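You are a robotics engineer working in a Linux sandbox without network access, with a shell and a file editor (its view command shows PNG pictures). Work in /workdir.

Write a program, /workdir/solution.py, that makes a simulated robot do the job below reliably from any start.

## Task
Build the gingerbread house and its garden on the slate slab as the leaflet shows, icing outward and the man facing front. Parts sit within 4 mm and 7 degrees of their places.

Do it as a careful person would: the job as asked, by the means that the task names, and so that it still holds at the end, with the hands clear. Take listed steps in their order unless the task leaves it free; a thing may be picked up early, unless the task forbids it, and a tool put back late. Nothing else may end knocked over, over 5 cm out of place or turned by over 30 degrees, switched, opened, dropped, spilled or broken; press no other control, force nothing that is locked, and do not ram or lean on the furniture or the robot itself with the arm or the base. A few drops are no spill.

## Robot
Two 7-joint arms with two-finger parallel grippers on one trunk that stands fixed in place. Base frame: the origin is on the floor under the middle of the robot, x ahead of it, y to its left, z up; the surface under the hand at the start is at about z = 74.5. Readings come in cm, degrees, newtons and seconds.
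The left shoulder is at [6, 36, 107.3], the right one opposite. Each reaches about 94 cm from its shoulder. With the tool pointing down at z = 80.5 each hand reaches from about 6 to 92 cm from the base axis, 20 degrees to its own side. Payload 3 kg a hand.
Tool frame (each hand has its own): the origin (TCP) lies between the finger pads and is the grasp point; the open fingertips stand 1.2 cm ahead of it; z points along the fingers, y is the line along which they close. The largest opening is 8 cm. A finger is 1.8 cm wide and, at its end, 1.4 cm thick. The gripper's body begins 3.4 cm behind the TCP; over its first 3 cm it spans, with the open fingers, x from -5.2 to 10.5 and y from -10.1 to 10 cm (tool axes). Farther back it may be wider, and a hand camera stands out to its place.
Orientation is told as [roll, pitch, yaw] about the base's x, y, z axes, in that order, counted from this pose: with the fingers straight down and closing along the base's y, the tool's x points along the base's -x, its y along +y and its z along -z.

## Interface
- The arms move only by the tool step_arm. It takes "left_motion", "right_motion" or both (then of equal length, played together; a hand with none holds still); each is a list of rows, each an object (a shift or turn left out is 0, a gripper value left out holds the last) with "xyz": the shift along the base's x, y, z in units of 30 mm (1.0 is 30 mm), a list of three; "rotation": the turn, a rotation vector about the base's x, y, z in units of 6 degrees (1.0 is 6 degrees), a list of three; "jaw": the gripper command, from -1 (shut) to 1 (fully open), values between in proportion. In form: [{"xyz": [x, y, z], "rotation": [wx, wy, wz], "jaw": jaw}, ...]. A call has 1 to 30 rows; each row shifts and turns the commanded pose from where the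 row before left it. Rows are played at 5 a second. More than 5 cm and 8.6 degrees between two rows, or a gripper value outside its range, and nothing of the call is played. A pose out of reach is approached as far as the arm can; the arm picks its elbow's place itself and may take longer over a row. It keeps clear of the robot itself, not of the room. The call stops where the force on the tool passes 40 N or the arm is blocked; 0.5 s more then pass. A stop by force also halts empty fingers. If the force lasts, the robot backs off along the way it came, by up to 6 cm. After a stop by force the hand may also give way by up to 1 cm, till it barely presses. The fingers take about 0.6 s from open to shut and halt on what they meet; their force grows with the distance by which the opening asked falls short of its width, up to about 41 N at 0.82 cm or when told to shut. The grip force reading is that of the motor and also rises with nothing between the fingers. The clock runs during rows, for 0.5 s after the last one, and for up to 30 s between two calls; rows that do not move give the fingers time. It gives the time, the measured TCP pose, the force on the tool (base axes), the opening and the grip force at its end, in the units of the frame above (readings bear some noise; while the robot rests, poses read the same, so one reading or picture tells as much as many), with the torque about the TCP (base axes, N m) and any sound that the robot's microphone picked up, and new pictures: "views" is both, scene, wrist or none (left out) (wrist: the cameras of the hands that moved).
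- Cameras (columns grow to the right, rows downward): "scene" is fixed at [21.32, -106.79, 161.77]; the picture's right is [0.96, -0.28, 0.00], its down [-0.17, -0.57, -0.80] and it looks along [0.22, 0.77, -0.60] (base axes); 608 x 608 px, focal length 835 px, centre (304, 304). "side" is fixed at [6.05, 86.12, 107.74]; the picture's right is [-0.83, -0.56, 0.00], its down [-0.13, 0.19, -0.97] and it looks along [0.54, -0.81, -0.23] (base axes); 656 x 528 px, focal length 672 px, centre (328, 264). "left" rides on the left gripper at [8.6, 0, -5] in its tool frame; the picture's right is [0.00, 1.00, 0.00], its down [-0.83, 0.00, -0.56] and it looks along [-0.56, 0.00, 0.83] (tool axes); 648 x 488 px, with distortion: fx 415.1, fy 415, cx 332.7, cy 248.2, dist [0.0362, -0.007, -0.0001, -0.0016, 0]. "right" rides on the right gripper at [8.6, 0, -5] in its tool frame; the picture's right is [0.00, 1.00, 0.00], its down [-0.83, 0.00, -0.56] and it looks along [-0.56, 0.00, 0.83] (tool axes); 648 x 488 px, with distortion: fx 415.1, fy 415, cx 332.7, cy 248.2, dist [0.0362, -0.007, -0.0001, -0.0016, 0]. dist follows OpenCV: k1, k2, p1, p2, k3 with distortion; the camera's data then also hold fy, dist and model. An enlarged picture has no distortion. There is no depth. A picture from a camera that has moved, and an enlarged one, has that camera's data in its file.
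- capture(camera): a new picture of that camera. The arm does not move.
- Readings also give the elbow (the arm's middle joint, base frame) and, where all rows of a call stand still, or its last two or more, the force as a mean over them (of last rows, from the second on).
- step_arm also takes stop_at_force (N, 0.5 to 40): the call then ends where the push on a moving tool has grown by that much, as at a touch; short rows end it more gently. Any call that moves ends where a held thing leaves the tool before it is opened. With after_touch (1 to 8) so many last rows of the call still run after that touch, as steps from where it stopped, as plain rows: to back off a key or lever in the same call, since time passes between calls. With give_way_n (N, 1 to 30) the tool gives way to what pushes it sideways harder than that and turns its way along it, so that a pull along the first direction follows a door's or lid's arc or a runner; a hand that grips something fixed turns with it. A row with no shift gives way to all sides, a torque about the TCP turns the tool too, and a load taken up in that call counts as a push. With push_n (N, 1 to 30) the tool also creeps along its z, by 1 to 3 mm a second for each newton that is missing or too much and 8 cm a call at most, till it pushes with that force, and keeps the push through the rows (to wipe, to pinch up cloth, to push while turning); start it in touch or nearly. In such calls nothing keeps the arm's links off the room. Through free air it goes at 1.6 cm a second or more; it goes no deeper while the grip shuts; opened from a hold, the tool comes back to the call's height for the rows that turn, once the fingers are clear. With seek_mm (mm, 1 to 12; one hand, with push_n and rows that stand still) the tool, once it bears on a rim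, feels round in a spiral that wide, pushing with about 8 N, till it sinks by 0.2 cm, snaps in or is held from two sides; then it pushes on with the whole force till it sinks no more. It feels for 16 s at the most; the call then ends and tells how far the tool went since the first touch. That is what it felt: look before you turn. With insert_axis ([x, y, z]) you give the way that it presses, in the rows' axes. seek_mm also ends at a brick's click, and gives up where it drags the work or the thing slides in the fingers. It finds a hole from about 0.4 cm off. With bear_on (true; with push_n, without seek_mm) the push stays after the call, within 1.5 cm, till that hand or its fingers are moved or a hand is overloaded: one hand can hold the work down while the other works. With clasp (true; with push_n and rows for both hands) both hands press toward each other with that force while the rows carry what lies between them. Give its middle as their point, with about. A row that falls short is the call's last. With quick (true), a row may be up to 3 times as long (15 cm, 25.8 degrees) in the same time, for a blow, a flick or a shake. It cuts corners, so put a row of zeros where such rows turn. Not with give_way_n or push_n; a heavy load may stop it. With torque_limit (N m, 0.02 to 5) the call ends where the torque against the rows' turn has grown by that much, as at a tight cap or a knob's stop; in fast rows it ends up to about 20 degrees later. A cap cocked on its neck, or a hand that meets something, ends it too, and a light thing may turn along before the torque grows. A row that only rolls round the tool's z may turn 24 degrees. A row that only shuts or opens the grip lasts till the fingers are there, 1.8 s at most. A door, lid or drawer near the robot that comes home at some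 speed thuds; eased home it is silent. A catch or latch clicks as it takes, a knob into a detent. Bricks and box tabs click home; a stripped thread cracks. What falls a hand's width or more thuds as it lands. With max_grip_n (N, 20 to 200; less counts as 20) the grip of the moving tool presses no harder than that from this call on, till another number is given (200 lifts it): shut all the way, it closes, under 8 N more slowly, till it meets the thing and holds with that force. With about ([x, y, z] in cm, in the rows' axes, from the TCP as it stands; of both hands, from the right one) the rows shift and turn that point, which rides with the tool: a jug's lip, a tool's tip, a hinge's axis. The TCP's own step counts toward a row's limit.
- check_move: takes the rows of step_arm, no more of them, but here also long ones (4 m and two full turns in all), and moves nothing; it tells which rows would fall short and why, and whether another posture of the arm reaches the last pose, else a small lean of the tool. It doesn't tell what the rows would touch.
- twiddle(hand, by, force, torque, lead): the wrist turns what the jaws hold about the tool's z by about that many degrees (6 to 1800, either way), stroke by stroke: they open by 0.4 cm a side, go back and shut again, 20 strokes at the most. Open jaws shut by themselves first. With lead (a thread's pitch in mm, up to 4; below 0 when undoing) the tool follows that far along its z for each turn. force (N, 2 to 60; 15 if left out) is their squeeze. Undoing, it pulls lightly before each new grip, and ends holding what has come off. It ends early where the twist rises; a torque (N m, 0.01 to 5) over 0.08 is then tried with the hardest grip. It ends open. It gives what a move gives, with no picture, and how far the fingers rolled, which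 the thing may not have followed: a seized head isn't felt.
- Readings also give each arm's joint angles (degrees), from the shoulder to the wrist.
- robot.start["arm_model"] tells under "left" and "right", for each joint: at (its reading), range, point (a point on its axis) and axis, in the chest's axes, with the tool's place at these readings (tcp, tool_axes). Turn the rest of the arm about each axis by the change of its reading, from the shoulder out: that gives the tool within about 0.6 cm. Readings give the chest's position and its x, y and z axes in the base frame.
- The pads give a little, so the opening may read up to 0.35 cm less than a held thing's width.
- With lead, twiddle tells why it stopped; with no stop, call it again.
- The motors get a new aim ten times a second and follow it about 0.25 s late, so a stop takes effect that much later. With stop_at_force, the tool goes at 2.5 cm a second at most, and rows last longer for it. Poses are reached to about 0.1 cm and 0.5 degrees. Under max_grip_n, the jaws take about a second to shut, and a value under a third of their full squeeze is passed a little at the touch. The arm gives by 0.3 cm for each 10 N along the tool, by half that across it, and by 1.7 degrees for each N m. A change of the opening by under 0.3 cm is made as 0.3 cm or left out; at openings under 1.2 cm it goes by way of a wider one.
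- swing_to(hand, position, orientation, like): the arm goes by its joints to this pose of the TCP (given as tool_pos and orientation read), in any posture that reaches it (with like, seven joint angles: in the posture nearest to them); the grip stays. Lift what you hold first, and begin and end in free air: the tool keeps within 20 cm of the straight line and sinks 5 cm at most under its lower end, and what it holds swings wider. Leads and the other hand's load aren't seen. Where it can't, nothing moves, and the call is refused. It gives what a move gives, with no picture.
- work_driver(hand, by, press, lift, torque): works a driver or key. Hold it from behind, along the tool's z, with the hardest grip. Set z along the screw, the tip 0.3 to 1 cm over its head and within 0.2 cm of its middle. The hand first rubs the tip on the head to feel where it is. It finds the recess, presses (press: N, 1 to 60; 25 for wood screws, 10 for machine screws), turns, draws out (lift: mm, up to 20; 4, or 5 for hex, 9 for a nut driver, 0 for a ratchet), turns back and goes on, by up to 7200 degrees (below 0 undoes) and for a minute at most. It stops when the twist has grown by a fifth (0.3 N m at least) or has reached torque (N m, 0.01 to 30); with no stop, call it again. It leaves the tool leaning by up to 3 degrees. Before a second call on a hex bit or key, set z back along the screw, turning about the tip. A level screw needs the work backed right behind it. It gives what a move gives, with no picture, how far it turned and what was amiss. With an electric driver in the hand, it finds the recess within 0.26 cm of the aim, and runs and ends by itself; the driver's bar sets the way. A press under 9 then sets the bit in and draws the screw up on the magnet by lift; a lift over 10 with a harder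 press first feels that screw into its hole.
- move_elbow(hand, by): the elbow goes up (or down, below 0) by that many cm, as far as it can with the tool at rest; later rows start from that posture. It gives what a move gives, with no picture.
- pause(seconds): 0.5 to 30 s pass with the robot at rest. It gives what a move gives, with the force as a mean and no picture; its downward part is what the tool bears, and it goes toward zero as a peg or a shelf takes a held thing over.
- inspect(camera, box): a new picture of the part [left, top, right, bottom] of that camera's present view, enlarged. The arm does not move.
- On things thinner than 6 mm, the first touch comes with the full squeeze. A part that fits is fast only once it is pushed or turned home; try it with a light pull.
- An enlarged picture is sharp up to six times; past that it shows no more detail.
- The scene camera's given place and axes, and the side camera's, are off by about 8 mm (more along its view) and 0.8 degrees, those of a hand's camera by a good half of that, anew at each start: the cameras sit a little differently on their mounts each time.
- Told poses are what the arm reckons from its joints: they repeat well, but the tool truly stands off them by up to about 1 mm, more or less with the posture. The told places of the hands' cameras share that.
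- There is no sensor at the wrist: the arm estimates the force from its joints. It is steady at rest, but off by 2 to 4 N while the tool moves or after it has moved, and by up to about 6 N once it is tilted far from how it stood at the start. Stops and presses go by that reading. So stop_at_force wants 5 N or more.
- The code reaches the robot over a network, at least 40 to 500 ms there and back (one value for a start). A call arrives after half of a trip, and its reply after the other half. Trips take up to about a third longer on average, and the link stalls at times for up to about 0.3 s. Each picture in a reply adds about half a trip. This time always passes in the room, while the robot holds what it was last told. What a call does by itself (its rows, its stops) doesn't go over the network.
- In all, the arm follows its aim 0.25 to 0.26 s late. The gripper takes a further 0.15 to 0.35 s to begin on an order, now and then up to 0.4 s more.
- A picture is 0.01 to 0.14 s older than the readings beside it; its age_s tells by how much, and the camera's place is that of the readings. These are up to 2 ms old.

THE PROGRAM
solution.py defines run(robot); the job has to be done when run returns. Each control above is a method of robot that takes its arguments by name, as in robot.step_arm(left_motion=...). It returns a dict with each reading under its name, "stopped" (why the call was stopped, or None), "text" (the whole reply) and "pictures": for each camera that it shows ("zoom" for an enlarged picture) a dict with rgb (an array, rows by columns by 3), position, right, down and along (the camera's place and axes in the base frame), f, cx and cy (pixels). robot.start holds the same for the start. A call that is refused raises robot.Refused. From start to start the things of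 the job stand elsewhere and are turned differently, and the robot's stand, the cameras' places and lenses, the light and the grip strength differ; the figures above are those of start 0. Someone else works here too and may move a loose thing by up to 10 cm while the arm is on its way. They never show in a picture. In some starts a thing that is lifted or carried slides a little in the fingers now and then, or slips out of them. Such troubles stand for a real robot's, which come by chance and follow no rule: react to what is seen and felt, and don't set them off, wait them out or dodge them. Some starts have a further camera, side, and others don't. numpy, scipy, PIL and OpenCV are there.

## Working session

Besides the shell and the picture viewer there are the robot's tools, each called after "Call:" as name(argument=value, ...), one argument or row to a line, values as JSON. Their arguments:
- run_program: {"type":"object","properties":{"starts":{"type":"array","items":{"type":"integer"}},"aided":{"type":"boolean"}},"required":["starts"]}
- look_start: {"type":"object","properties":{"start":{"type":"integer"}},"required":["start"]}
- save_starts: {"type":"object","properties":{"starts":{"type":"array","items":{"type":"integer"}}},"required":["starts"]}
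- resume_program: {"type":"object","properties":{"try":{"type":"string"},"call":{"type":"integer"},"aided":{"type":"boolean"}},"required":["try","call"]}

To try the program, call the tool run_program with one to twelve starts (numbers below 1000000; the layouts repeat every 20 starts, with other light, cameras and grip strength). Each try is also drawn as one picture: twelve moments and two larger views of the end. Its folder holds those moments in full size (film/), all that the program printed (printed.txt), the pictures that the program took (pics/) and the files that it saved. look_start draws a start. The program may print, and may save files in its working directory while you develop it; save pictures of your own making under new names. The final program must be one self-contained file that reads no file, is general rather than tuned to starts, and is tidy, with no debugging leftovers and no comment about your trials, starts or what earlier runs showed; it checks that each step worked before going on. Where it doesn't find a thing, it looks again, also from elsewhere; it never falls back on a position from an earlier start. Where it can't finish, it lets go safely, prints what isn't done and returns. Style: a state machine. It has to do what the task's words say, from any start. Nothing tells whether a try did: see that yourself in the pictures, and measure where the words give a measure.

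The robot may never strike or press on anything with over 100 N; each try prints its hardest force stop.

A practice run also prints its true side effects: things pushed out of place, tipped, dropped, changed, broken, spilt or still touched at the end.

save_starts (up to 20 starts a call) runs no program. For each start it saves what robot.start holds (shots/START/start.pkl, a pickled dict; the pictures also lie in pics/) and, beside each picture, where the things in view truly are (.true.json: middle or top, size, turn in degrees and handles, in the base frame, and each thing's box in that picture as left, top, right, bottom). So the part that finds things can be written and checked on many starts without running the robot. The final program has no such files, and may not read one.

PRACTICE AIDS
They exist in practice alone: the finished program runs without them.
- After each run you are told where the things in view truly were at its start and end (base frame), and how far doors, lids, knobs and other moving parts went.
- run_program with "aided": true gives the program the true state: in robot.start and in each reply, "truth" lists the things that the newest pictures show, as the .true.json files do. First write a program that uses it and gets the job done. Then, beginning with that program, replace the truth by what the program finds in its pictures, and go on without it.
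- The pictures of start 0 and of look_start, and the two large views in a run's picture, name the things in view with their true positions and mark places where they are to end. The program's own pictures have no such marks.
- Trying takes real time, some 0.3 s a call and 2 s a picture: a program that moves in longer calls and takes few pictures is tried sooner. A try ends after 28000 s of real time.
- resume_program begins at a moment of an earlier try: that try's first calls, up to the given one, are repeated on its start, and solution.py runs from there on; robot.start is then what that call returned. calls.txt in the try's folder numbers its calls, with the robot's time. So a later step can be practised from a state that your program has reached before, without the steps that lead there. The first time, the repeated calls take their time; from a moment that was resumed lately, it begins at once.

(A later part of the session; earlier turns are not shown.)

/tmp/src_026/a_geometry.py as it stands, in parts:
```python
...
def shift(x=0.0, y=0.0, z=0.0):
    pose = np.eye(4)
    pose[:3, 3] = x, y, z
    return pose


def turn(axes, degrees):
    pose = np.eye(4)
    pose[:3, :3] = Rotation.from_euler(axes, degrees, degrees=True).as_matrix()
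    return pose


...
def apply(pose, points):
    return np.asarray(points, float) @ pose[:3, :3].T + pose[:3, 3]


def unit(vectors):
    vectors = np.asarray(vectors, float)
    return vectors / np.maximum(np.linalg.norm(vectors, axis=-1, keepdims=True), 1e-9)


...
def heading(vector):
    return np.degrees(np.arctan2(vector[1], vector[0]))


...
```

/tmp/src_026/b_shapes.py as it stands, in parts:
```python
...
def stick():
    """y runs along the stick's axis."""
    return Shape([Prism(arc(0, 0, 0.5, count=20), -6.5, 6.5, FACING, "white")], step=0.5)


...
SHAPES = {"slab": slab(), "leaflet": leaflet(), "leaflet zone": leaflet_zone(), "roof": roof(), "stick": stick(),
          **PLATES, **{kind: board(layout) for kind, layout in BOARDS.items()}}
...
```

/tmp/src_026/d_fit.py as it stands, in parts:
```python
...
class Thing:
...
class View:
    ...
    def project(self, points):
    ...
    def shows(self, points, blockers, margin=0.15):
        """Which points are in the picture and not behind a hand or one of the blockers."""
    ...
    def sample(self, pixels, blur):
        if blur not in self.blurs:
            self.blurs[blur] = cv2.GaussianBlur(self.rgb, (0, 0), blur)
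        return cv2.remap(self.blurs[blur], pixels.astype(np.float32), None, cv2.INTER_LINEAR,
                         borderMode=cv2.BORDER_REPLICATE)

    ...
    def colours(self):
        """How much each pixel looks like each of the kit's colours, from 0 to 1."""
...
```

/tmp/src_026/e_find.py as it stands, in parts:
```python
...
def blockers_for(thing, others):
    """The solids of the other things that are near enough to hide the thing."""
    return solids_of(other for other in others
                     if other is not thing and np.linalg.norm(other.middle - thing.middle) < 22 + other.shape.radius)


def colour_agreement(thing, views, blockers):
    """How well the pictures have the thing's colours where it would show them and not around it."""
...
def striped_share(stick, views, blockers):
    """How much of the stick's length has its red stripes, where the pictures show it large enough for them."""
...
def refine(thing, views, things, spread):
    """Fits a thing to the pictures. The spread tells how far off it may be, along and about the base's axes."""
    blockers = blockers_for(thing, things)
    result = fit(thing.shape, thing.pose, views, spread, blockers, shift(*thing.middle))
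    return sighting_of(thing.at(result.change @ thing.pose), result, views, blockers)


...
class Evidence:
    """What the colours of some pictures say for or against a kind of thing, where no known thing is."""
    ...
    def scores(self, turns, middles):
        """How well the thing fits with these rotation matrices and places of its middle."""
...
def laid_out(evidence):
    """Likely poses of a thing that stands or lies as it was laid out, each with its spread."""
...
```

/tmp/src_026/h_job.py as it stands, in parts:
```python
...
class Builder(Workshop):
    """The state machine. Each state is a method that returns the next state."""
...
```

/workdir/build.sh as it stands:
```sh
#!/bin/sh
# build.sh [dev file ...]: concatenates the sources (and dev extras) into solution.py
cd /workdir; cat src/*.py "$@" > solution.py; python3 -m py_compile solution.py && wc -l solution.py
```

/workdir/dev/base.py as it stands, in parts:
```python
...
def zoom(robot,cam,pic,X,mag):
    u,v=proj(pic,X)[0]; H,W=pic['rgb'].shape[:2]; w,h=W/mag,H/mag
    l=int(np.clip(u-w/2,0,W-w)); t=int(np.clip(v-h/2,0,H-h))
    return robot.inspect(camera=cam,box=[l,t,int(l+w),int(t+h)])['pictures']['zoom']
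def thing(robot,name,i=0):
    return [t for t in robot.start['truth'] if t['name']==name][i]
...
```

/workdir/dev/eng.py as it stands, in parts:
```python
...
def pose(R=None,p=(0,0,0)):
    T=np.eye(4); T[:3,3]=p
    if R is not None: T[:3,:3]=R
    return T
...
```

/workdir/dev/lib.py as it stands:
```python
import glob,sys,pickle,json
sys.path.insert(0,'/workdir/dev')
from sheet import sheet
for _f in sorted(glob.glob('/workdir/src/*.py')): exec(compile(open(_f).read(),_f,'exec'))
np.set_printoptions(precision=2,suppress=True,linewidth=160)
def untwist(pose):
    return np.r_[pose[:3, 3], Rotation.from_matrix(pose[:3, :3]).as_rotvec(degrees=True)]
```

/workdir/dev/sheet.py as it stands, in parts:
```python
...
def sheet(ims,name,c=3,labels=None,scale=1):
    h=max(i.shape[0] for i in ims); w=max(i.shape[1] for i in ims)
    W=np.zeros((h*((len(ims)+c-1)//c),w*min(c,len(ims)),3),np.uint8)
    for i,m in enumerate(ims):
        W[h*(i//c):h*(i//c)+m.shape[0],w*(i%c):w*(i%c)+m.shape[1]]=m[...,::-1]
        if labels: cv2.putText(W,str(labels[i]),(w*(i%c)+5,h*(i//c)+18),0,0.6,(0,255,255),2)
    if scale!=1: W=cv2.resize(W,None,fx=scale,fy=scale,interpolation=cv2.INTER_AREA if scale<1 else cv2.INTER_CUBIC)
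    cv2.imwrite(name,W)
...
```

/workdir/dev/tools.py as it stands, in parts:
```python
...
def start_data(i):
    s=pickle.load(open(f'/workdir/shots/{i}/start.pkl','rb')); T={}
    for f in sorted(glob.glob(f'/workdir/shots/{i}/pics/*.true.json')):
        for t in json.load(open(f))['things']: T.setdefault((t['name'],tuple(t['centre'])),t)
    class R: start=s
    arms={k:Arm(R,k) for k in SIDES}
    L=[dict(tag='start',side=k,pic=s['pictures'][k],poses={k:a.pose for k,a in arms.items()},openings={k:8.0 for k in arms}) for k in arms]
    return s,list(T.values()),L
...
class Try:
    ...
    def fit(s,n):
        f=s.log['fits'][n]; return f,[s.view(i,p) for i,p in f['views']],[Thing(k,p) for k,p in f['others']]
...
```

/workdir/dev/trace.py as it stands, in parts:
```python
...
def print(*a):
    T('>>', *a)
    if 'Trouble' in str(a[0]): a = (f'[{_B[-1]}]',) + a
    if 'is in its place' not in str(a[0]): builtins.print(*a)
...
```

```bash
cd /workdir; cut -c1-560 runs/030_start203/trace.txt | head -40
```

```text
find_slab [] call 0 t None real 0
   at left [51.02, 19.59, 109.14] [-0.9, 5.9, -9.7] [19.1, -9.3, 0.2, 125.0, 2.1, 70.0, 8.9] aim [ 51.04  19.6  109.12] gap 10.6 None clock: 1.6 left_tool_pos: [51.02, 19.59, 109.14] left_orientation: [-0.9, 5.9, -9.7] left_ft_force: [-0.1, 0.0, 0.3] left_torque: [-0.09, 0.02, -0.13] left_grip_width: 8.0 left_finger_force: 0.1 left_joint angles: [19.1, -9.3, 0.2, 125.0, 2.1, 70.0, 8.9] left_elbow: [8.79, 35.01, 139.79] right_tool_
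   REFUSED swing_to it found no way there; nothing moved
   at left [46.4, 10.95, 110.69] [-0.8, 9.0, -14.7] [29.7, -8.9, 0.8, 121.9, 3.4, 75.5, 14.8] aim [ 46.36  11.01 110.68] gap 3.7 None clock: 2.9 left_tool_pos: [46.4, 10.95, 110.69] left_orientation: [-0.8, 9.0, -14.7] left_ft_force: [-1.0, 0.4, -0.3] left_torque: [-0.23, -0.11, 0.05] left_grip_width: 8.0 left_finger_force: 0.1 left_joint angles: [29.7, -8.9, 0.8, 121.9, 3.4, 75.5, 14.8] left_elbow: [8.77, 34.29, 139.8] right_tool
   REFUSED swing_to it found no way there; nothing moved
   at left [43.32, 7.13, 111.45] [-0.1, 10.7, -17.3] [32.1, -8.7, 4.0, 120.2, 4.1, 78.6, 17.6] aim [ 43.38   7.14 111.46] gap 3.0 None clock: 3.8 left_tool_pos: [43.32, 7.13, 111.45] left_orientation: [-0.1, 10.7, -17.3] left_ft_force: [-1.4, 1.3, 0.5] left_torque: [-0.13, -0.22, -0.16] left_grip_width: 8.0 left_finger_force: 0.1 left_joint angles: [32.1, -8.7, 4.0, 120.2, 4.1, 78.6, 17.6] left_elbow: [8.51, 33.7, 139.81] right_too
   REFUSED swing_to it found no way there; nothing moved
   at left [41.65, 5.34, 111.89] [0.2, 11.1, -18.5] [33.3, -8.9, 5.5, 119.7, 4.6, 79.7, 19.0] aim [ 41.71   5.34 111.89] gap 3.7 None clock: 4.7 left_tool_pos: [41.65, 5.34, 111.89] left_orientation: [0.2, 11.1, -18.5] left_ft_force: [-0.2, -0.1, 0.5] left_torque: [-0.2, -0.15, -0.04] left_grip_width: 8.0 left_finger_force: 0.1 left_joint angles: [33.3, -8.9, 5.5, 119.7, 4.6, 79.7, 19.0] left_elbow: [8.31, 33.6, 139.8] right_tool_
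   REFUSED swing_to it found no way there; nothing moved
   REFUSED swing_to it found no way there; nothing moved
   REFUSED swing_to it found no way there; nothing moved
   at left [41.31, 4.92, 112.73] [0.1, 11.2, -18.9] [33.6, -9.0, 5.8, 118.7, 4.8, 80.9, 19.1] aim [ 41.27   4.91 112.77] gap 4.2 None clock: 5.7 left_tool_pos: [41.31, 4.92, 112.73] left_orientation: [0.1, 11.2, -18.9] left_ft_force: [-0.7, 0.2, -0.9] left_torque: [-0.17, -0.02, -0.06] left_grip_width: 8.0 left_finger_force: 0.1 left_joint angles: [33.6, -9.0, 5.8, 118.7, 4.8, 80.9, 19.1] left_elbow: [8.11, 33.58, 139.79] right_to
   REFUSED swing_to it found no way there; nothing moved
   REFUSED swing_to it found no way there; nothing moved
   at left [41.2, 4.81, 112.93] [0.1, 11.2, -18.9] [33.6, -9.1, 5.9, 118.4, 4.8, 81.2, 19.3] aim [ 41.18   4.8  112.91] gap 4.3 None clock: 6.5 left_tool_pos: [41.2, 4.81, 112.93] left_orientation: [0.1, 11.2, -18.9] left_ft_force: [1.1, -0.6, -0.1] left_torque: [-0.02, 0.21, -0.13] left_grip_width: 8.0 left_finger_force: 0.2 left_joint angles: [33.6, -9.1, 5.9, 118.4, 4.8, 81.2, 19.3] left_elbow: [8.11, 33.58, 139.79] right_tool
   REFUSED swing_to it found no way there; nothing moved
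   at left [41.21, 4.81, 112.93] [0.1, 11.2, -18.9] [33.6, -9.1, 5.9, 118.4, 4.8, 81.2, 19.3] aim [ 41.18   4.8  115.91] gap 4.3 None clock: 7.4 left_tool_pos: [41.21, 4.81, 112.93] left_orientation: [0.1, 11.2, -18.9] left_ft_force: [0.9, -0.5, -0.2] left_torque: [-0.04, 0.19, -0.14] left_grip_width: 8.0 left_finger_force: 0.2 left_joint angles: [33.6, -9.1, 5.9, 118.4, 4.8, 81.2, 19.3] left_elbow: [8.11, 33.58, 139.79] left hand
   SHORT left [2.98 0.18] [ 33.6  -9.1   5.9 118.4   4.8  81.2  19.3] clock: 7.4 left_tool_pos: [41.21, 4.81, 112.93] left_orientation: [0.1, 11.2, -18.9] left_ft_force: [0.9, -0.5, -0.2] left_torque: [-0.04, 0.19, -0.14
>> Trouble: the left hand was stopped on its way up
recover [] call 16 t 7.4 real 6
find_slab [] call 17 t 7.4 real 8
   REFUSED swing_to it found no way there; nothing moved
   REFUSED swing_to it found no way there; nothing moved
   REFUSED swing_to it found no way there; nothing moved
   REFUSED swing_to it found no way there; nothing moved
   REFUSED swing_to it found no way there; nothing moved
   REFUSED swing_to it found no way there; nothing moved
   REFUSED swing_to it found no way there; nothing moved
   REFUSED swing_to it found no way there; nothing moved
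   REFUSED swing_to it found no way there; nothing moved
   REFUSED swing_to it found no way there; nothing moved
   at left [41.21, 4.81, 112.93] [0.1, 11.2, -18.9] [33.6, -9.1, 5.9, 118.4, 4.8, 81.2, 19.3] aim [ 41.21   4.81 115.93] gap 4.3 None clock: 12.4 left_tool_pos: [41.21, 4.81, 112.93] left_orientation: [0.1, 11.2, -18.9] left_ft_force: [1.0, -0.3, -0.2] left_torque: [-0.06, 0.2, -0.12] left_grip_width: 8.0 left_finger_force: 0.1 left_joint angles: [33.6, -9.1, 5.9, 118.4, 4.8, 81.2, 19.3] left_elbow: [8.11, 33.58, 139.79] left hand
   SHORT left [3. 0.] [ 33.6  -9.1   5.9 118.4   4.8  81.2  19.3] clock: 12.4 left_tool_pos: [41.21, 4.81, 112.93] left_orientation: [0.1, 11.2, -18.9] left_ft_force: [1.0, -0.3, -0.2] left_torque: [-0.06, 0.2, -0.12
>> Trouble: the left hand was stopped on its way up
recover [] call 28 t 12.4 real 10
give_up [] call 29 t 12.4 real 12
finish [] call 29 t 12.4 real 12
   at left [46.57, 18.77, 112.77] [-1.6, 8.1, -14.0] [17.1, -15.9, 4.3, 126.0, 3.9, 77.8, 6.2] aim [ 46.6   18.75 112.79] gap 11.4 None clock: 17.4 left_tool_pos: [46.57, 18.77, 112.77] left_orientation: [-1.6, 8.1, -14.0] left_ft_force: [-0.4, 0.8, 0.6] left_torque: [-0.18, 0.02, -0.13] left_grip_width: 8.0 left_finger_force: 0.1 left_joint angles: [17.1, -15.9, 4.3, 126.0, 3.9, 77.8, 6.2] left_elbow: [5.11, 35.6, 139.89] right_too
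   at left [47.04, 32.65, 112.23] [-1.8, 5.1, -9.4] [0.9, -22.6, 2.8, 133.5, 2.4, 74.4, -6.7] aim [ 47.05  32.76 112.25] gap 24.4 None clock: 19.4 left_tool_pos: [47.04, 32.65, 112.23] left_orientation: [-1.8, 5.1, -9.4] left_ft_force: [-0.2, 1.9, -0.1] left_torque: [-0.2, -0.07, -0.29] left_grip_width: 8.0 left_finger_force: 0.2 left_joint angles: [0.9, -22.6, 2.8, 133.5, 2.4, 74.4, -6.7] left_elbow: [1.39, 35.72, 139.6] right_too
   at left [43.19, 45.15, 111.3] [-1.3, 2.4, -4.5] [-15.6, -29.3, 1.3, 141.0, 1.2, 71.0, -19.4] aim [ 43.15  45.2  111.3 ] gap 37.0 None clock: 20.6 left_tool_pos: [43.19, 45.15, 111.3] left_orientation: [-1.3, 2.4, -4.5] left_ft_force: [-0.3, 0.7, -1.6] left_torque: [-0.18, 0.02, -0.12] left_grip_width: 8.0 left_finger_force: 0.2 left_joint angles: [-15.6, -29.3, 1.3, 141.0, 1.2, 71.0, -19.4] left_elbow: [-1.91, 33.6, 138.92] right_
```

```bash
cd /workdir; for s in 201 202 216 214 212; do echo == $s; awk '{print $4}' runs/028_start$s/calls.txt | sort | uniq -c | tr '\n' ' '; echo; grep -n -B3 "pause" runs/028_start$s/calls.txt | cut -d' ' -f1,2,4- | sed 's/^[0-9]*[-:]//' | tr '\n' ';'; echo; done
```

```text
== 201
    168 capture      59 inspect       4 pause     230 step_arm     278 swing_to 
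73 126.4 step_arm;74 128.4 step_arm;75 130.0 swing_to;76 133.5 pause;-;106 193.8 step_arm;107 194.3 step_arm;108 195.3 step_arm;109 198.9 pause;-;145 267.9 step_arm;146 269.7 step_arm;147 272.4 step_arm;148 276.0 pause;149 279.6 pause;
== 202
    169 capture      58 inspect       4 pause     230 step_arm     271 swing_to 
97 176.1 step_arm;98 177.8 swing_to;99 179.5 swing_to;100 183.2 pause;-;488 777.3 step_arm;489 778.7 swing_to;490 780.7 swing_to;491 784.4 pause;492 788.0 pause;493 788.7 swing_to;494 792.4 pause;
== 216
    182 capture      60 inspect       7 pause     256 step_arm     315 swing_to 
503 761.0 step_arm;504 762.2 step_arm;505 763.9 swing_to;506 767.5 pause;507 771.1 pause;-;525 834.7 capture;526 835.7 step_arm;527 837.9 step_arm;528 841.5 pause;-;546 903.2 capture;547 904.2 step_arm;548 906.5 step_arm;549 910.1 pause;-;627 1142.0 swing_to;628 1144.1 swing_to;629 1146.1 swing_to;630 1149.7 pause;631 1153.3 pause;-;667 1255.4 swing_to;668 1256.7 swing_to;669 1258.4 step_arm;670 1262.0 pause;
== 214
    157 capture      59 inspect       2 pause     205 step_arm     265 swing_to 
331 586.7 swing_to;332 587.0 capture;333 587.4 inspect;334 592.0 pause;-;362 644.4 inspect;363 648.7 swing_to;364 651.5 swing_to;365 655.4 pause;
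== 212
    150 capture      56 inspect       1 pause     207 step_arm     231 swing_to 
329 500.8 inspect;330 503.8 swing_to;331 506.2 swing_to;332 510.4 pause;
```

```bash
cd /workdir; export PYTHONPATH=dev:/tmp:$PYTHONPATH; ls runs/028_start214/pics/*.png | sed 's/.*\///' | awk -F_ '$1>315 && $1<400' | tr '\n' ' '; echo; ls runs/028_start212/pics/*.png | sed 's/.*\///' | awk -F_ '$1>310 && $1<375' | tr '\n' ' '; cat dev/sheet.py; sed -n '315,345p' runs/028_start214/calls.txt | tr '\n' ';'
```

```text
317_right.png 318_left.png 319_zoom.png 324_right.png 325_zoom.png 334_left.png 337_left.png 349_left.png 350_right.png 351_zoom.png 356_left.png 357_right.png 358_zoom.png 361_left.png 362_right.png 363_zoom.png 366_right.png 368_zoom.png 370_right.png 371_zoom.png 375_left.png 376_zoom.png 385_right.png 388_right.png 391_right.png 394_right.png 399_right.png 
321_right.png 322_left.png 323_zoom.png 329_right.png 330_left.png 331_zoom.png 334_right.png 335_left.png 336_zoom.png 339_right.png 340_zoom.png 343_right.png 346_right.png 356_right.png 357_left.png 358_zoom.png 363_right.png 364_left.png 365_zoom.png 368_right.png 369_left.png 370_zoom.png 373_right.png 374_zoom.png import pickle,sys,numpy as np,cv2
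def sheet(ims,name,c=3,labels=None,scale=1):
    h=max(i.shape[0] for i in ims); w=max(i.shape[1] for i in ims)
    W=np.zeros((h*((len(ims)+c-1)//c),w*min(c,len(ims)),3),np.uint8)
    for i,m in enumerate(ims):
        W[h*(i//c):h*(i//c)+m.shape[0],w*(i%c):w*(i%c)+m.shape[1]]=m[...,::-1]
        if labels: cv2.putText(W,str(labels[i]),(w*(i%c)+5,h*(i//c)+18),0,0.6,(0,255,255),2)
    if scale!=1: W=cv2.resize(W,None,fx=scale,fy=scale,interpolation=cv2.INTER_AREA if scale<1 else cv2.INTER_CUBIC)
    cv2.imwrite(name,W)
if __name__=='__main__':
    log=pickle.load(open(sys.argv[1],'rb'))
    pre=sys.argv[3:]
    L=[l for l in log if any(l[0]==p or (p.endswith('*') and l[0].startswith(p[:-1])) for p in pre)]
    sheet([l[4]['rgb'] for l in L],sys.argv[2],3 if len(L)>4 else 2,[l[0] for l in L])
315 560.3 s capture;316 560.8 s inspect;317 562.7 s step_arm;318 565.3 s step_arm;319 565.7 s capture;320 566.1 s capture;321 566.6 s inspect;322 571.9 s swing_to;323 573.9 s swing_to;324 574.2 s capture;325 574.6 s inspect;326 577.6 s swing_to;327 578.0 s capture;328 578.4 s inspect;329 582.0 s swing_to;330 584.5 s swing_to;331 586.7 s swing_to;332 587.0 s capture;333 587.4 s inspect;334 592.0 s pause;335 594.7 s swing_to;336 596.5 s swing_to;337 598.3 s swing_to;338 600.9 s swing_to;339 603.1 s swing_to;340 605.0 s swing_to;341 605.2 s capture;342 608.1 s swing_to;343 610.8 s swing_to;344 611.1 s capture;345 613.7 s swing_to;
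```

```bash
cd /workdir; export PYTHONPATH=dev:/tmp:$PYTHONPATH; python3 - <<'E'
from sheet import *
import glob
F=[f for f in sorted(glob.glob('runs/028_start214/pics/*zoom.png')) if 362<int(f.split('/')[-1][:3])<480][:9]
G=[f for f in sorted(glob.glob('runs/028_start212/pics/*zoom.png')) if 366<int(f.split('/')[-1][:3])<440][:6]
sheet([cv2.resize(cv2.imread(f),(648,488))[...,::-1] for f in F+G],'/tmp/s.png',5,[f[14:17]+' '+f.split('/')[-1] for f in F+G],.6)
E
```

```text
(no output)
```

View /tmp/s.png

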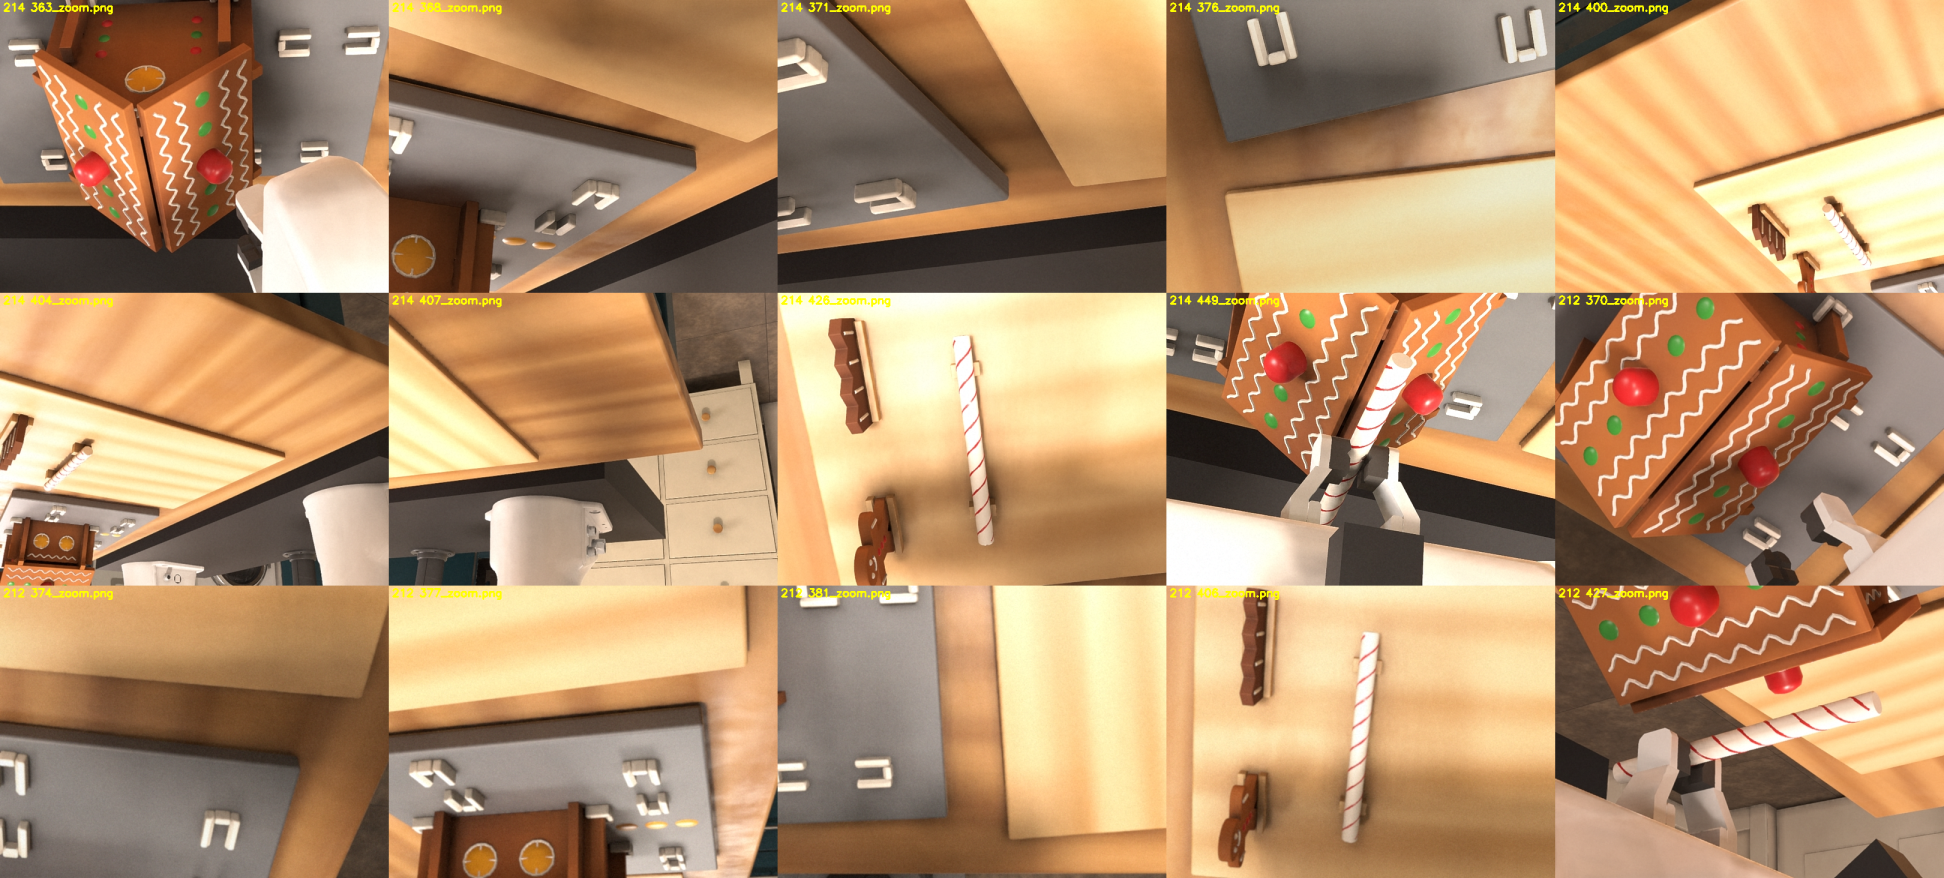

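```bash
cd /workdir; cat > /tmp/stop_early.py <<'E'

Builder.choose = lambda self: self.finish
E
./build.sh dev/trace.py /tmp/stop_early.py
```

```text
2462 solution.py
```

Call:
run_program(
  starts=[212,214],
)

```text
start 212: the program ran to its end; ended at 155 s after 79 calls; force stops 0; side effects: none; picture: runs/031_start212/film.png
truly, at the start (base frame, cm): slate slab middle [56.8, -7.0, 75.6], turned -88.0 degrees; gingerbread wall middle [52.3, 20.2, 78.3], turned -89.0 degrees; gingerbread door gable middle [66.8, 20.4, 80.9], turned -89.0 degrees; short biscuit tree middle [52.2, 31.7, 78.3], turned -89.0 degrees; tall biscuit tree middle [66.7, 31.9, 79.3], turned -89.0 degrees; gingerbread roof middle [53.5, -31.9, 76.4], turned -85.0 degrees; gingerbread wall middle [59.3, 20.3, 78.3], turned -89.0 degrees; gingerbread plain gable middle [74.8, 20.5, 80.9], turned -89.0 degrees; short biscuit tree middle [59.2, 31.8, 78.3], turned -89.0 degrees; tall biscuit tree middle [74.7, 32.0, 79.3], turned -89.0 degrees; gingerbread roof middle [53.2, -46.0, 76.4], turned 23.0 degrees; gingerbread man middle [71.5, -31.0, 78.6], turned -85.0 degrees; chocolate biscuit fence middle [72.3, -40.9, 77.0], turned -85.0 degrees; candy stick middle [65.4, -36.5, 76.6], turned 5.0 degrees; second biscuit board middle [61.0, -37.8, 75.4], turned -85.0 degrees; first biscuit board middle [63.8, 24.4, 75.3], turned -89.0 degrees
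truly, at the end (base frame, cm): slate slab middle [56.8, -7.0, 75.6], turned -88.0 degrees; gingerbread wall middle [52.3, 20.2, 78.3], turned -89.0 degrees; gingerbread door gable middle [66.8, 20.4, 80.9], turned -89.0 degrees; short biscuit tree middle [52.2, 31.7, 78.3], turned -89.0 degrees; tall biscuit tree middle [66.7, 31.9, 79.3], turned -89.0 degrees; gingerbread roof middle [53.5, -31.9, 76.4], turned -85.0 degrees; gingerbread wall middle [59.3, 20.3, 78.3], turned -89.0 degrees; gingerbread plain gable middle [74.8, 20.5, 80.9], turned -89.0 degrees; short biscuit tree middle [59.2, 31.8, 78.3], turned -89.0 degrees; tall biscuit tree middle [74.7, 32.0, 79.3], turned -89.0 degrees; gingerbread roof middle [53.2, -46.0, 76.4], turned 23.0 degrees; gingerbread man middle [71.5, -31.0, 78.6], turned -85.0 degrees; chocolate biscuit fence middle [72.3, -40.9, 77.0], turned -85.0 degrees; candy stick middle [65.4, -36.5, 76.6], turned 5.0 degrees
Not done: left wall, right wall, door gable, plain gable, left roof, right roof, candy stick, right short tree, left short tree, right tall tree, left tall tree, man, fence.

start 214: the program ran to its end; ended at 131 s after 62 calls; force stops 0; side effects: none; picture: runs/031_start214/film.png
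truly, at the start (base frame, cm): slate slab middle [38.4, -2.9, 75.6], turned -87.0 degrees; gingerbread wall middle [31.3, 23.3, 78.3], turned -85.0 degrees; gingerbread door gable middle [45.7, 24.5, 80.9], turned -85.0 degrees; short biscuit tree middle [30.3, 34.8, 78.3], turned -85.0 degrees; tall biscuit tree middle [44.8, 36.0, 79.3], turned -85.0 degrees; gingerbread roof middle [35.5, -27.4, 76.4], turned -93.0 degrees; gingerbread wall middle [38.2, 23.9, 78.3], turned -85.0 degrees; gingerbread plain gable middle [53.7, 25.2, 80.9], turned -85.0 degrees; short biscuit tree middle [37.3, 35.4, 78.3], turned -85.0 degrees; tall biscuit tree middle [52.7, 36.7, 79.3], turned -85.0 degrees; gingerbread roof middle [32.4, -44.8, 76.4], turned -74.0 degrees; gingerbread man middle [53.4, -28.9, 78.6], turned -93.0 degrees; chocolate biscuit fence middle [52.9, -38.9, 77.0], turned -93.0 degrees; candy stick middle [46.7, -33.5, 76.6], turned -1.0 degrees; gingerbread leaflet middle [76.3, 0.9, 87.8], turned -94.0 degrees; first biscuit board middle [42.4, 28.3, 75.3], turned -85.0 degrees
truly, at the end (base frame, cm): slate slab middle [38.4, -2.9, 75.6], turned -87.0 degrees; gingerbread wall middle [31.3, 23.3, 78.3], turned -85.0 degrees; gingerbread door gable middle [45.7, 24.5, 80.9], turned -85.0 degrees; short biscuit tree middle [30.3, 34.8, 78.3], turned -85.0 degrees; tall biscuit tree middle [44.8, 36.0, 79.3], turned -85.0 degrees; gingerbread roof middle [35.5, -27.4, 76.4], turned -93.0 degrees; gingerbread wall middle [38.2, 23.9, 78.3], turned -85.0 degrees; gingerbread plain gable middle [53.7, 25.2, 80.9], turned -85.0 degrees; short biscuit tree middle [37.3, 35.4, 78.3], turned -85.0 degrees; tall biscuit tree middle [52.7, 36.7, 79.3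], turned -85.0 degrees; gingerbread roof middle [32.4, -44.8, 76.4], turned -74.0 degrees; gingerbread man middle [53.4, -28.9, 78.6], turned -93.0 degrees; chocolate biscuit fence middle [52.9, -38.9, 77.0], turned -93.0 degrees; candy stick middle [46.7, -33.5, 76.6], turned -1.0 degrees; second biscuit board middle [42.1, -34.3, 75.4], turned -93.0 degrees; first biscuit board middle [42.4, 28.3, 75.3], turned -85.0 degrees
Not done: left wall, right wall, door gable, plain gable, left roof, right roof, candy stick, right short tree, left short tree, right tall tree, left tall tree, man, fence.
```

```bash
cd /workdir; cat > solution.py <<'E'
def run(robot):
    t = robot.start.get("text", "")
    print(robot.start.get("stopped"), " | ".join(l for l in t.split("\n") if "chest" not in l and "elbow" not in l)[:1100])
E
echo ok
```

```text
ok
```

Call:
resume_program(
  try="028_start202",
  call=493,
)

```text
start 202: the program ran to its end; ended at 789 s after 0 calls; force stops 0; side effects: none; picture: runs/032_start202/film.png
truly, at the start (base frame, cm): slate slab middle [52.1, -7.5, 75.6], turned -95.0 degrees; gingerbread wall middle [38.9, 22.2, 78.3], turned -86.0 degrees; gingerbread door gable middle [53.3, 23.2, 80.9], turned -86.0 degrees; short biscuit tree middle [38.1, 33.7, 78.3], turned -86.0 degrees; tall biscuit tree middle [52.6, 34.7, 79.3], turned -86.0 degrees; gingerbread roof middle [45.0, -32.0, 76.4], turned -90.0 degrees; gingerbread wall middle [45.9, 22.7, 78.3], turned -86.0 degrees; gingerbread plain gable middle [61.3, 23.7, 80.9], turned -86.0 degrees; short biscuit tree middle [45.1, 34.2, 78.3], turned -86.0 degrees; tall biscuit tree middle [60.6, 35.2, 79.3], turned -86.0 degrees; gingerbread roof middle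 [37.4, -47.6, 76.4], turned -13.0 degrees; gingerbread man middle [63.0, -32.5, 78.6], turned -90.0 degrees; chocolate biscuit fence middle [63.0, -42.5, 77.0], turned -90.0 degrees; candy stick middle [56.5, -37.5, 76.6], turned 1.0 degrees; first biscuit board middle [50.1, 27.0, 75.3], turned -86.0 degrees; gingerbread leaflet middle [87.2, -7.3, 87.8], turned -88.0 degrees
truly, at the end (base frame, cm): slate slab middle [52.1, -7.5, 75.6], turned -95.0 degrees; gingerbread wall middle [54.9, -3.2, 78.9], turned 175.0 degrees; gingerbread door gable middle [50.0, -7.4, 81.5], turned -95.0 degrees; short biscuit tree middle [55.2, -19.1, 78.9], turned -94.0 degrees; tall biscuit tree middle [69.9, 14.5, 76.4], turned 46.0 degrees; gingerbread roof middle [54.2, -11.3, 85.6], turned -95.0 degrees; gingerbread wall middle [54.2, -12.2, 78.9], turned -5.0 degrees; gingerbread plain gable middle [59.1, -8.2, 81.5], turned 85.0 degrees; short biscuit tree middle [57.0, 3.4, 78.9], turned 85.0 degrees; tall biscuit tree middle [60.6, 35.2, 79.3], turned -86.0 degrees; gingerbread roof middle [54.9, -4.2, 85.6], turned -95.0 degrees; gingerbread man middle [62.9, -32.5, 78.6], turned -90.0 degrees; chocolate biscuit fence middle [63.0, -42.5, 77.0], turned -90.0 degrees; candy stick middle [54.6, -7.8, 87.7], turned 85.0 degrees; gingerbread leaflet middle [87.2, -7.3, 87.8], turned -88.0 degrees; first biscuit board middle [50.1, 27.0, 75.3], turned -86.0 degrees
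stopped (left hand): the held thing left the tool; the commanded pose is now the measured one clock: 788.7 | left_tool_pos: [63.95, 8.79, 94.44] | left_orientation: [-1.3, 13.6, -47.4] | left_ft_force: [0.1, 0.6, 1.8] | left_torque: [0.1, 0.07, 0.09] | left_grip_width: 0.0 | left_finger_force: 3.8 | left_joint angles: [25.6, 30.9, 0.7, 91.5, -4.3, 70.8, -19.1] | right_tool_pos: [36.08, -54.94, 109.95] | right_orientation: [0.1, -0.2, 0.1] | right_ft_force: [0.3, -0.7, 0.6] | right_torque: [-0.1, -0.08, 0.11] | right_grip_width: 1.72 | right_finger_force: 0.1 | right_joint angles: [-32.2, -36.1, -0.1, 148.5, 0.1, 67.4, -32.4] | stopped (left hand): the held thing left the tool; the commanded pose is now the measured one
```

Call:
resume_program(
  try="028_start201",
  call=147,
)

```text
start 201: the program ran to its end; ended at 272 s after 0 calls; force stops 0; side effects: none; picture: runs/033_start201/film.png
truly, at the start (base frame, cm): slate slab middle [56.6, -12.1, 75.6], turned -99.0 degrees; gingerbread wall middle [43.3, 15.7, 78.3], turned -90.0 degrees; gingerbread door gable middle [57.8, 15.8, 80.9], turned -90.0 degrees; short biscuit tree middle [43.3, 27.2, 78.3], turned -90.0 degrees; tall biscuit tree middle [57.8, 27.3, 79.3], turned -90.0 degrees; gingerbread roof middle [50.0, -37.0, 76.4], turned -90.0 degrees; gingerbread wall middle [50.3, 15.8, 78.3], turned -90.0 degrees; gingerbread plain gable middle [65.8, 15.8, 80.9], turned -90.0 degrees; short biscuit tree middle [50.3, 27.3, 78.3], turned -90.0 degrees; tall biscuit tree middle [65.8, 27.3, 79.3], turned -90.0 degrees; gingerbread roof middle [46.5, -53.1, 76.4], turned 77.0 degrees; gingerbread man middle [68.0, -37.5, 78.6], turned -90.0 degrees; chocolate biscuit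 fence middle [68.0, -47.5, 77.0], turned -90.0 degrees; candy stick middle [61.5, -42.5, 76.6], turned 1.0 degrees; second biscuit board middle [57.0, -43.5, 75.4], turned -90.0 degrees; first biscuit board middle [54.8, 19.8, 75.3], turned -90.0 degrees
truly, at the end (base frame, cm): slate slab middle [56.6, -12.1, 75.6], turned -99.0 degrees; gingerbread wall middle [47.1, 8.8, 76.5], turned -91.0 degrees; gingerbread door gable middle [57.8, 15.8, 80.9], turned -90.0 degrees; short biscuit tree middle [43.3, 27.3, 78.3], turned -90.0 degrees; tall biscuit tree middle [57.8, 27.3, 79.3], turned -90.0 degrees; gingerbread roof middle [50.0, -37.0, 76.4], turned -90.0 degrees; gingerbread wall middle [50.8, 15.7, 78.3], turned -90.0 degrees; gingerbread plain gable middle [65.8, 15.8, 80.9], turned -90.0 degrees; short biscuit tree middle [50.3, 27.3, 78.3], turned -90.0 degrees; tall biscuit tree middle [65.8, 27.3, 79.3], turned -90.0 degrees; gingerbread roof middle [46.5, -53.1, 76.4], turned 77.0 degrees; gingerbread man middle [68.0, -37.5, 78.6], turned -90.0 degrees; chocolate biscuit fence middle [68.0, -47.5, 77.0], turned -90.0 degrees; candy stick middle [61.5, -42.5, 76.6], turned 1.0 degrees; first biscuit board middle [54.8, 19.8, 75.3], turned -90.0 degrees
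stopped in row 4 (right hand): the held thing left the tool; the commanded pose is now the measured one clock: 272.4 | left_tool_pos: [36.04, 54.96, 109.97] | left_orientation: [0.1, 0.2, -0.1] | left_ft_force: [0.5, -0.5, -0.9] | left_torque: [0.01, 0.05, 0.02] | left_grip_width: 0.0 | left_finger_force: 28.3 | left_joint angles: [-32.0, -36.0, -0.2, 148.4, -0.3, 67.7, -32.1] | right_tool_pos: [46.94, 5.84, 85.47] | right_orientation: [3.3, 24.5, -87.7] | right_ft_force: [-2.7, 1.2, 0.2] | right_torque: [-0.36, -0.33, -0.15] | right_grip_width: 5.46 | right_finger_force: 0.1 | right_joint angles: [50.8, 22.8, -3.5, 126.8, 58.3, 18.7, 82.2] | right joints allow a turn about the tool's z of: [40.0, -360.0] | stopped in row 4 (right hand): the held thing left the tool; the commanded pose is now the measured one
```

```bash
cd /workdir; ./build.sh
```

```text
2347 solution.py
```

```bash
cd /workdir; export PYTHONPATH=dev:/tmp:$PYTHONPATH; cat > /tmp/t4.py <<'E'
from tools import *
ims=[]
for n,tr in (('031_start212',(65.4,-36.5,5)),('031_start214',(46.7,-33.5,-1))):
    R=Try(n); k=[i for i,f in enumerate(R.log['fits']) if len(f.get('kinds',[]))==13][0]
    f,V,O=R.fit(k); print(n,[(a,p[:3,3].round(1)) for a,p in f['found'] if a=='stick'])
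    E=Evidence('stick',V,O)
    T=shift(tr[0],tr[1],76.6)@turn('z',tr[2])
    for p,s in laid_out(E)+[(T,(0.5,.5,.3,.5,.5,4))]:
        S=refine(Thing('stick',p),V,O,s); t=S.thing; b=blockers_for(t,O)
        print(p[:3,3].round(1),round(heading(p[:3,0])),E.scores(p[:3,:3],apply(p,SHAPES['stick'].middle)[None]).round(2),'merit',round(S.merit,2),round(S.seen),'col',round(colour_agreement(t,V,b),2),'stripes',round(striped_share(t,V,b),2))
    ims+=[v.rgb.astype('u1') for v in V[2:]]+[(v.colours['white'][...,None]*np.array([255,255,255])*.8+v.colours['red'][...,None]*np.array([255,0,0])*.8).clip(0,255).astype('u1') for v in V[2:]]
sheet(ims,'/tmp/s.png',4,None,.75)
E
python3 /tmp/t4.py
```

```text
031_start212 []
[ 66.  -39.6  76.6] -171 [2.31] merit 0.19 243 col 0.83 stripes 0.47
[ 65.4 -36.6  76.6] 180 [2.23] merit 0.31 242 col 0.91 stripes 0.51
[ 65.4 -33.   76.6] 180 [2.16] merit 0.17 245 col 0.79 stripes 0.38
[ 49.8 -30.6  76.6] -81 [2.07] merit 0.11 259 col 0.63 stripes 0.45
[ 54.6 -45.6  76.6] -162 [1.95] merit 0.17 244 col 0.72 stripes 0.49
[ 65.4 -36.6  76.6] 9 [1.92] merit 0.31 242 col 0.91 stripes 0.52
[ 65.4 -34.8  76.6] -171 [1.9] merit 0.2 242 col 0.86 stripes 0.32
[ 62.4 -16.2  76.6] -27 [1.81] merit 0.06 266 col 0.58 stripes 0.44
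[ 65.4 -36.5  76.6] 5 [2.44] merit 0.31 242 col 0.91 stripes 0.51
031_start214 [('stick', array([ 46.8, -34.9,  76.5]))]
[ 33.6 -24.6  76.6] -81 [2.72] merit 0.15 298 col 0.61 stripes 0.62
[ 46.8 -36.6  76.6] 180 [2.08] merit 0.31 244 col 0.78 stripes 0.68
[ 28.2 -25.2  76.6] 0 [2.05] merit 0.08 338 col 0.81 stripes 0.08
[ 28.2 -22.2  76.6] 180 [2.05] merit 0.07 365 col 0.75 stripes 0.09
[39.  16.8 76.6] 18 [2.03] merit 0.06 264 col 0.58 stripes 0.13
[ 36.  -23.4  76.6] -90 [1.96] merit 0.15 285 col 0.74 stripes 0.07
[41.4 11.4 76.6] -171 [1.96] merit 0.08 201 col 0.74 stripes 0.13
[ 33.6 -24.6  76.6] 99 [1.91] merit 0.09 301 col 0.69 stripes 0.28
[ 46.7 -33.5  76.6] -1 [1.41] merit 0.52 245 col 0.86 stripes 0.88
```

View /tmp/s.png

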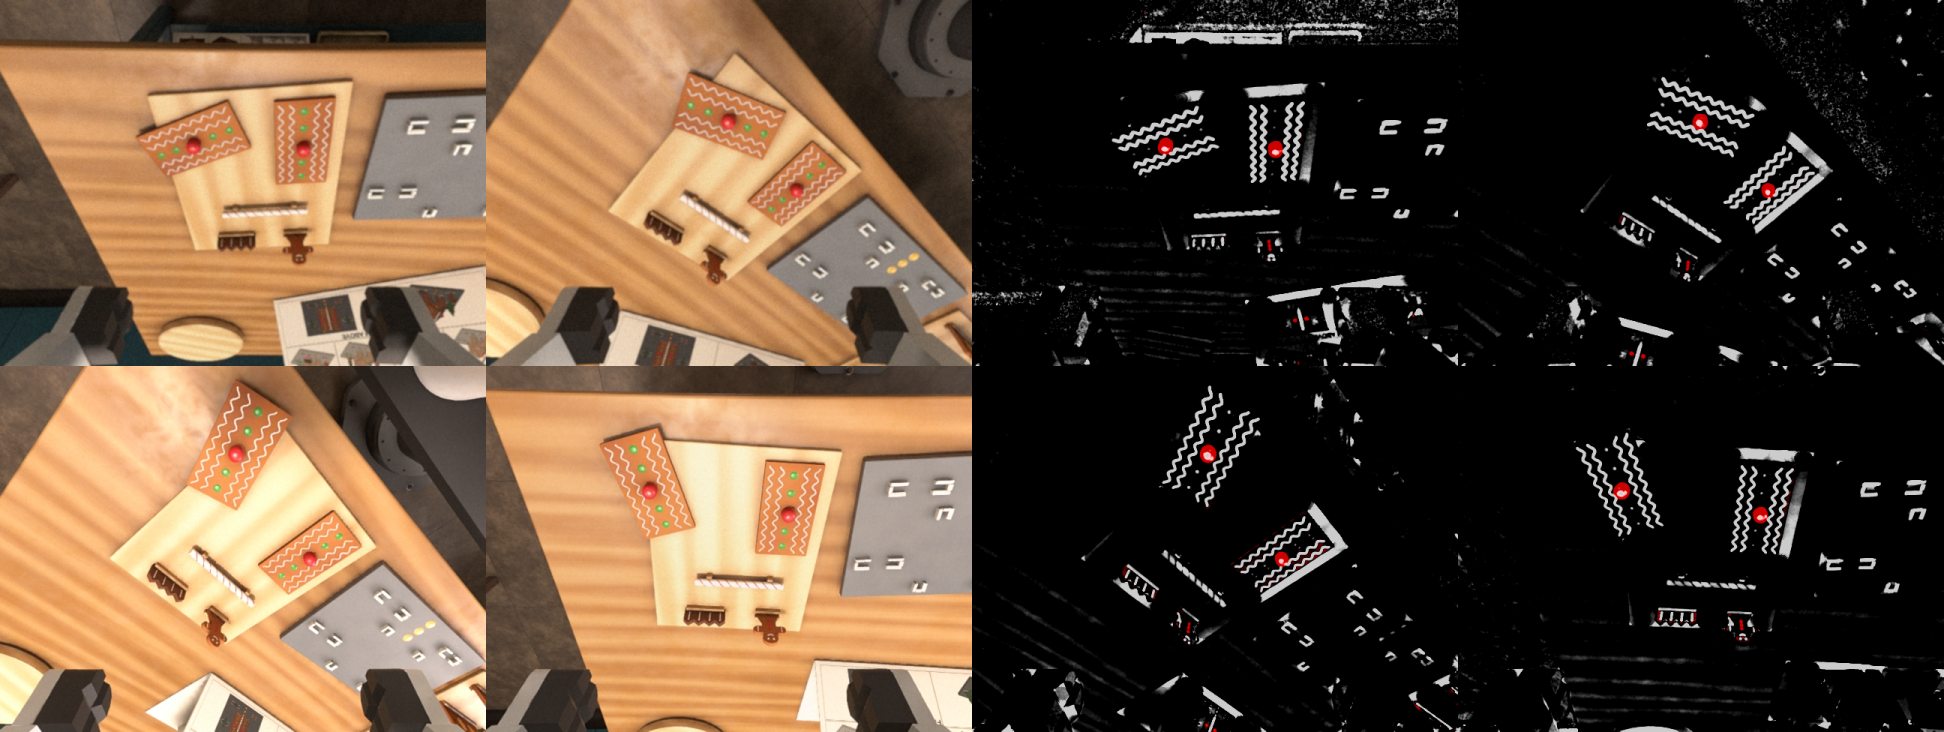

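```bash
cd /workdir; export PYTHONPATH=dev:/tmp:$PYTHONPATH; cat > /tmp/t5.py <<'E'
from tools import *
def share(stick, views, blockers, thr, wide=0):
    points, axis = apply(stick.pose, np.outer(np.arange(-6.5, 6.5, 0.05), (0, 1, 0))), stick.pose[:3, 1]
    striped, judged, pitch = [np.ones(40, bool)], [np.ones(40, bool)], np.ones((1, 31))
    for view in views:
        sight = unit(view.eye - points)
        front = points + 0.5 * unit(sight - np.outer(sight @ axis, axis))
        pixels = view.project(front)
        sc=np.linalg.norm(np.gradient(pixels, axis=0), axis=1)
        shown = (sc>.4) & view.shows(front + 0.3 * sight, blockers, 0.0)
        redness = -np.diff(np.log(view.sample(pixels[None], 0.6) + 6))[..., 0] - np.float32(view.cast[0])
        ground = cv2.morphologyEx(redness, cv2.MORPH_OPEN, np.ones((1, 15)))
        striped.append(cv2.dilate(np.uint8((redness - ground > np.minimum(thr*sc,.08)) & (ground < 0.25)), pitch)[0])
        judged.append(cv2.erode(np.uint8([shown]), pitch)[0] > 0)
    return np.concatenate(striped)[np.concatenate(judged)].mean()
runs=sorted(glob.glob('/workdir/runs/031_*')+glob.glob('/workdir/runs/02[0467]_*'))[::-1]
for d in runs[int(sys.argv[1])::2]:
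    n=d.split('/')[-1]; R=Try(n); k=[i for i,f in enumerate(R.log['fits']) if len(f.get('kinds',[]))==13][0]
    f,V,O=R.fit(k); P=[Thing(*x) for x in f['found'] if x[0]!='stick']
    st=int(n.split('start')[1])%20; tr=[t for t in start_data(st)[1] if t['name']=='candy stick'][0]
    T=Thing('stick',shift(*tr['centre'])@turn('z',tr['yaw'])); O=O+P
    S=refine(T,V,O,(.4,.4,.3,.5,.5,3)); b=blockers_for(T,O)
    raw=lambda S:S.merit/(.3+.7*striped_share(S.thing,V,b))
    C=[refine(Thing('stick',p),V,O,s) for p,s in laid_out(Evidence('stick',V,O))]
    near=[c for c in C if np.linalg.norm(c.thing.middle-T.middle)<.7]; F=[c for c in C if np.linalg.norm(c.thing.middle-T.middle)>6.5]
    o=lambda S:f"raw {raw(S):.2f} "+' '.join(f'{share(S.thing,V,b,t):.2f}' for t in (1,.1,.08,.06))
    print(n,'true',o(S),'guessed',len(near),'| false',o(max(F,key=raw)) if F else '',flush=True)
E
(OMP_NUM_THREADS=1 python3 /tmp/t5.py 0 > /tmp/o0 & OMP_NUM_THREADS=1 python3 /tmp/t5.py 1 > /tmp/o1; wait); cat /tmp/o0 /tmp/o1
```

```text
031_start214 true raw 0.57 0.88 0.98 0.98 0.98 guessed 0 | false raw 0.40 0.07 0.07 0.07 0.07
027_start114 true raw 0.68 0.93 1.00 1.00 1.00 guessed 4 | false raw 0.45 0.07 0.07 0.07 0.07
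027_start107 true raw 0.61 0.88 1.00 1.00 1.00 guessed 2 | false raw 0.10 0.27 0.49 0.50 0.50
024_start58 true raw 0.70 0.97 0.98 1.00 1.00 guessed 1 | false raw 0.17 0.13 0.13 0.13 0.13
024_start55 true raw 0.51 0.97 0.98 1.00 1.00 guessed 2 | false raw 0.13 0.85 0.85 0.85 0.85
020_start43 true raw 0.50 0.94 0.98 0.98 0.98 guessed 1 | false raw 0.44 0.07 0.07 0.07 0.07
020_start41 true raw 0.59 0.94 0.98 0.98 1.00 guessed 3 | false raw 0.44 0.08 0.08 0.08 0.08
020_start39 true raw 0.66 0.98 1.00 1.00 1.00 guessed 3 | false raw 0.12 0.23 0.34 0.35 0.55
020_start37 true raw 0.66 0.96 0.98 0.99 1.00 guessed 3 | false raw 0.15 0.19 0.24 0.53 0.68
020_start35 true raw 0.56 1.00 1.00 1.00 1.00 guessed 2 | false raw 0.16 0.98 1.00 1.00 1.00
020_start33 true raw 0.63 0.97 0.98 0.98 1.00 guessed 4 | false raw 0.13 1.00 1.00 1.00 1.00
031_start212 true raw 0.47 0.52 1.00 1.00 1.00 guessed 0 | false raw 0.10 0.63 0.92 0.94 1.00
027_start110 true raw 0.62 0.98 1.00 1.00 1.00 guessed 2 | false raw 0.58 0.07 0.07 0.07 0.07
026_start114 true raw 0.67 0.98 1.00 1.00 1.00 guessed 2 | false raw 0.45 0.07 0.07 0.07 0.07
024_start56 true raw 0.72 0.98 0.98 1.00 1.00 guessed 2 | false raw 0.10 0.14 0.21 0.39 0.41
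024_start52 true raw 0.55 0.97 0.98 0.98 1.00 guessed 3 | false raw 0.10 0.59 0.59 0.88 0.88
020_start42 true raw 0.67 0.98 1.00 1.00 1.00 guessed 2 | false raw 0.13 0.21 0.21 0.46 0.47
020_start40 true raw 0.50 0.96 1.00 1.00 1.00 guessed 2 | false raw 0.14 1.00 1.00 1.00 1.00
020_start38 true raw 0.71 0.98 0.98 1.00 1.00 guessed 2 | false raw 0.16 0.13 0.19 0.19 0.29
020_start36 true raw 0.64 0.98 0.98 1.00 1.00 guessed 2 | false raw 0.36 0.07 0.07 0.07 0.07
020_start34 true raw 0.57 0.94 0.98 0.98 0.98 guessed 1 | false raw 0.43 0.07 0.07 0.07 0.07
020_start32 true raw 0.48 0.97 0.98 0.98 0.98 guessed 1 | false raw 0.22 0.08 0.08 0.08 0.08
```

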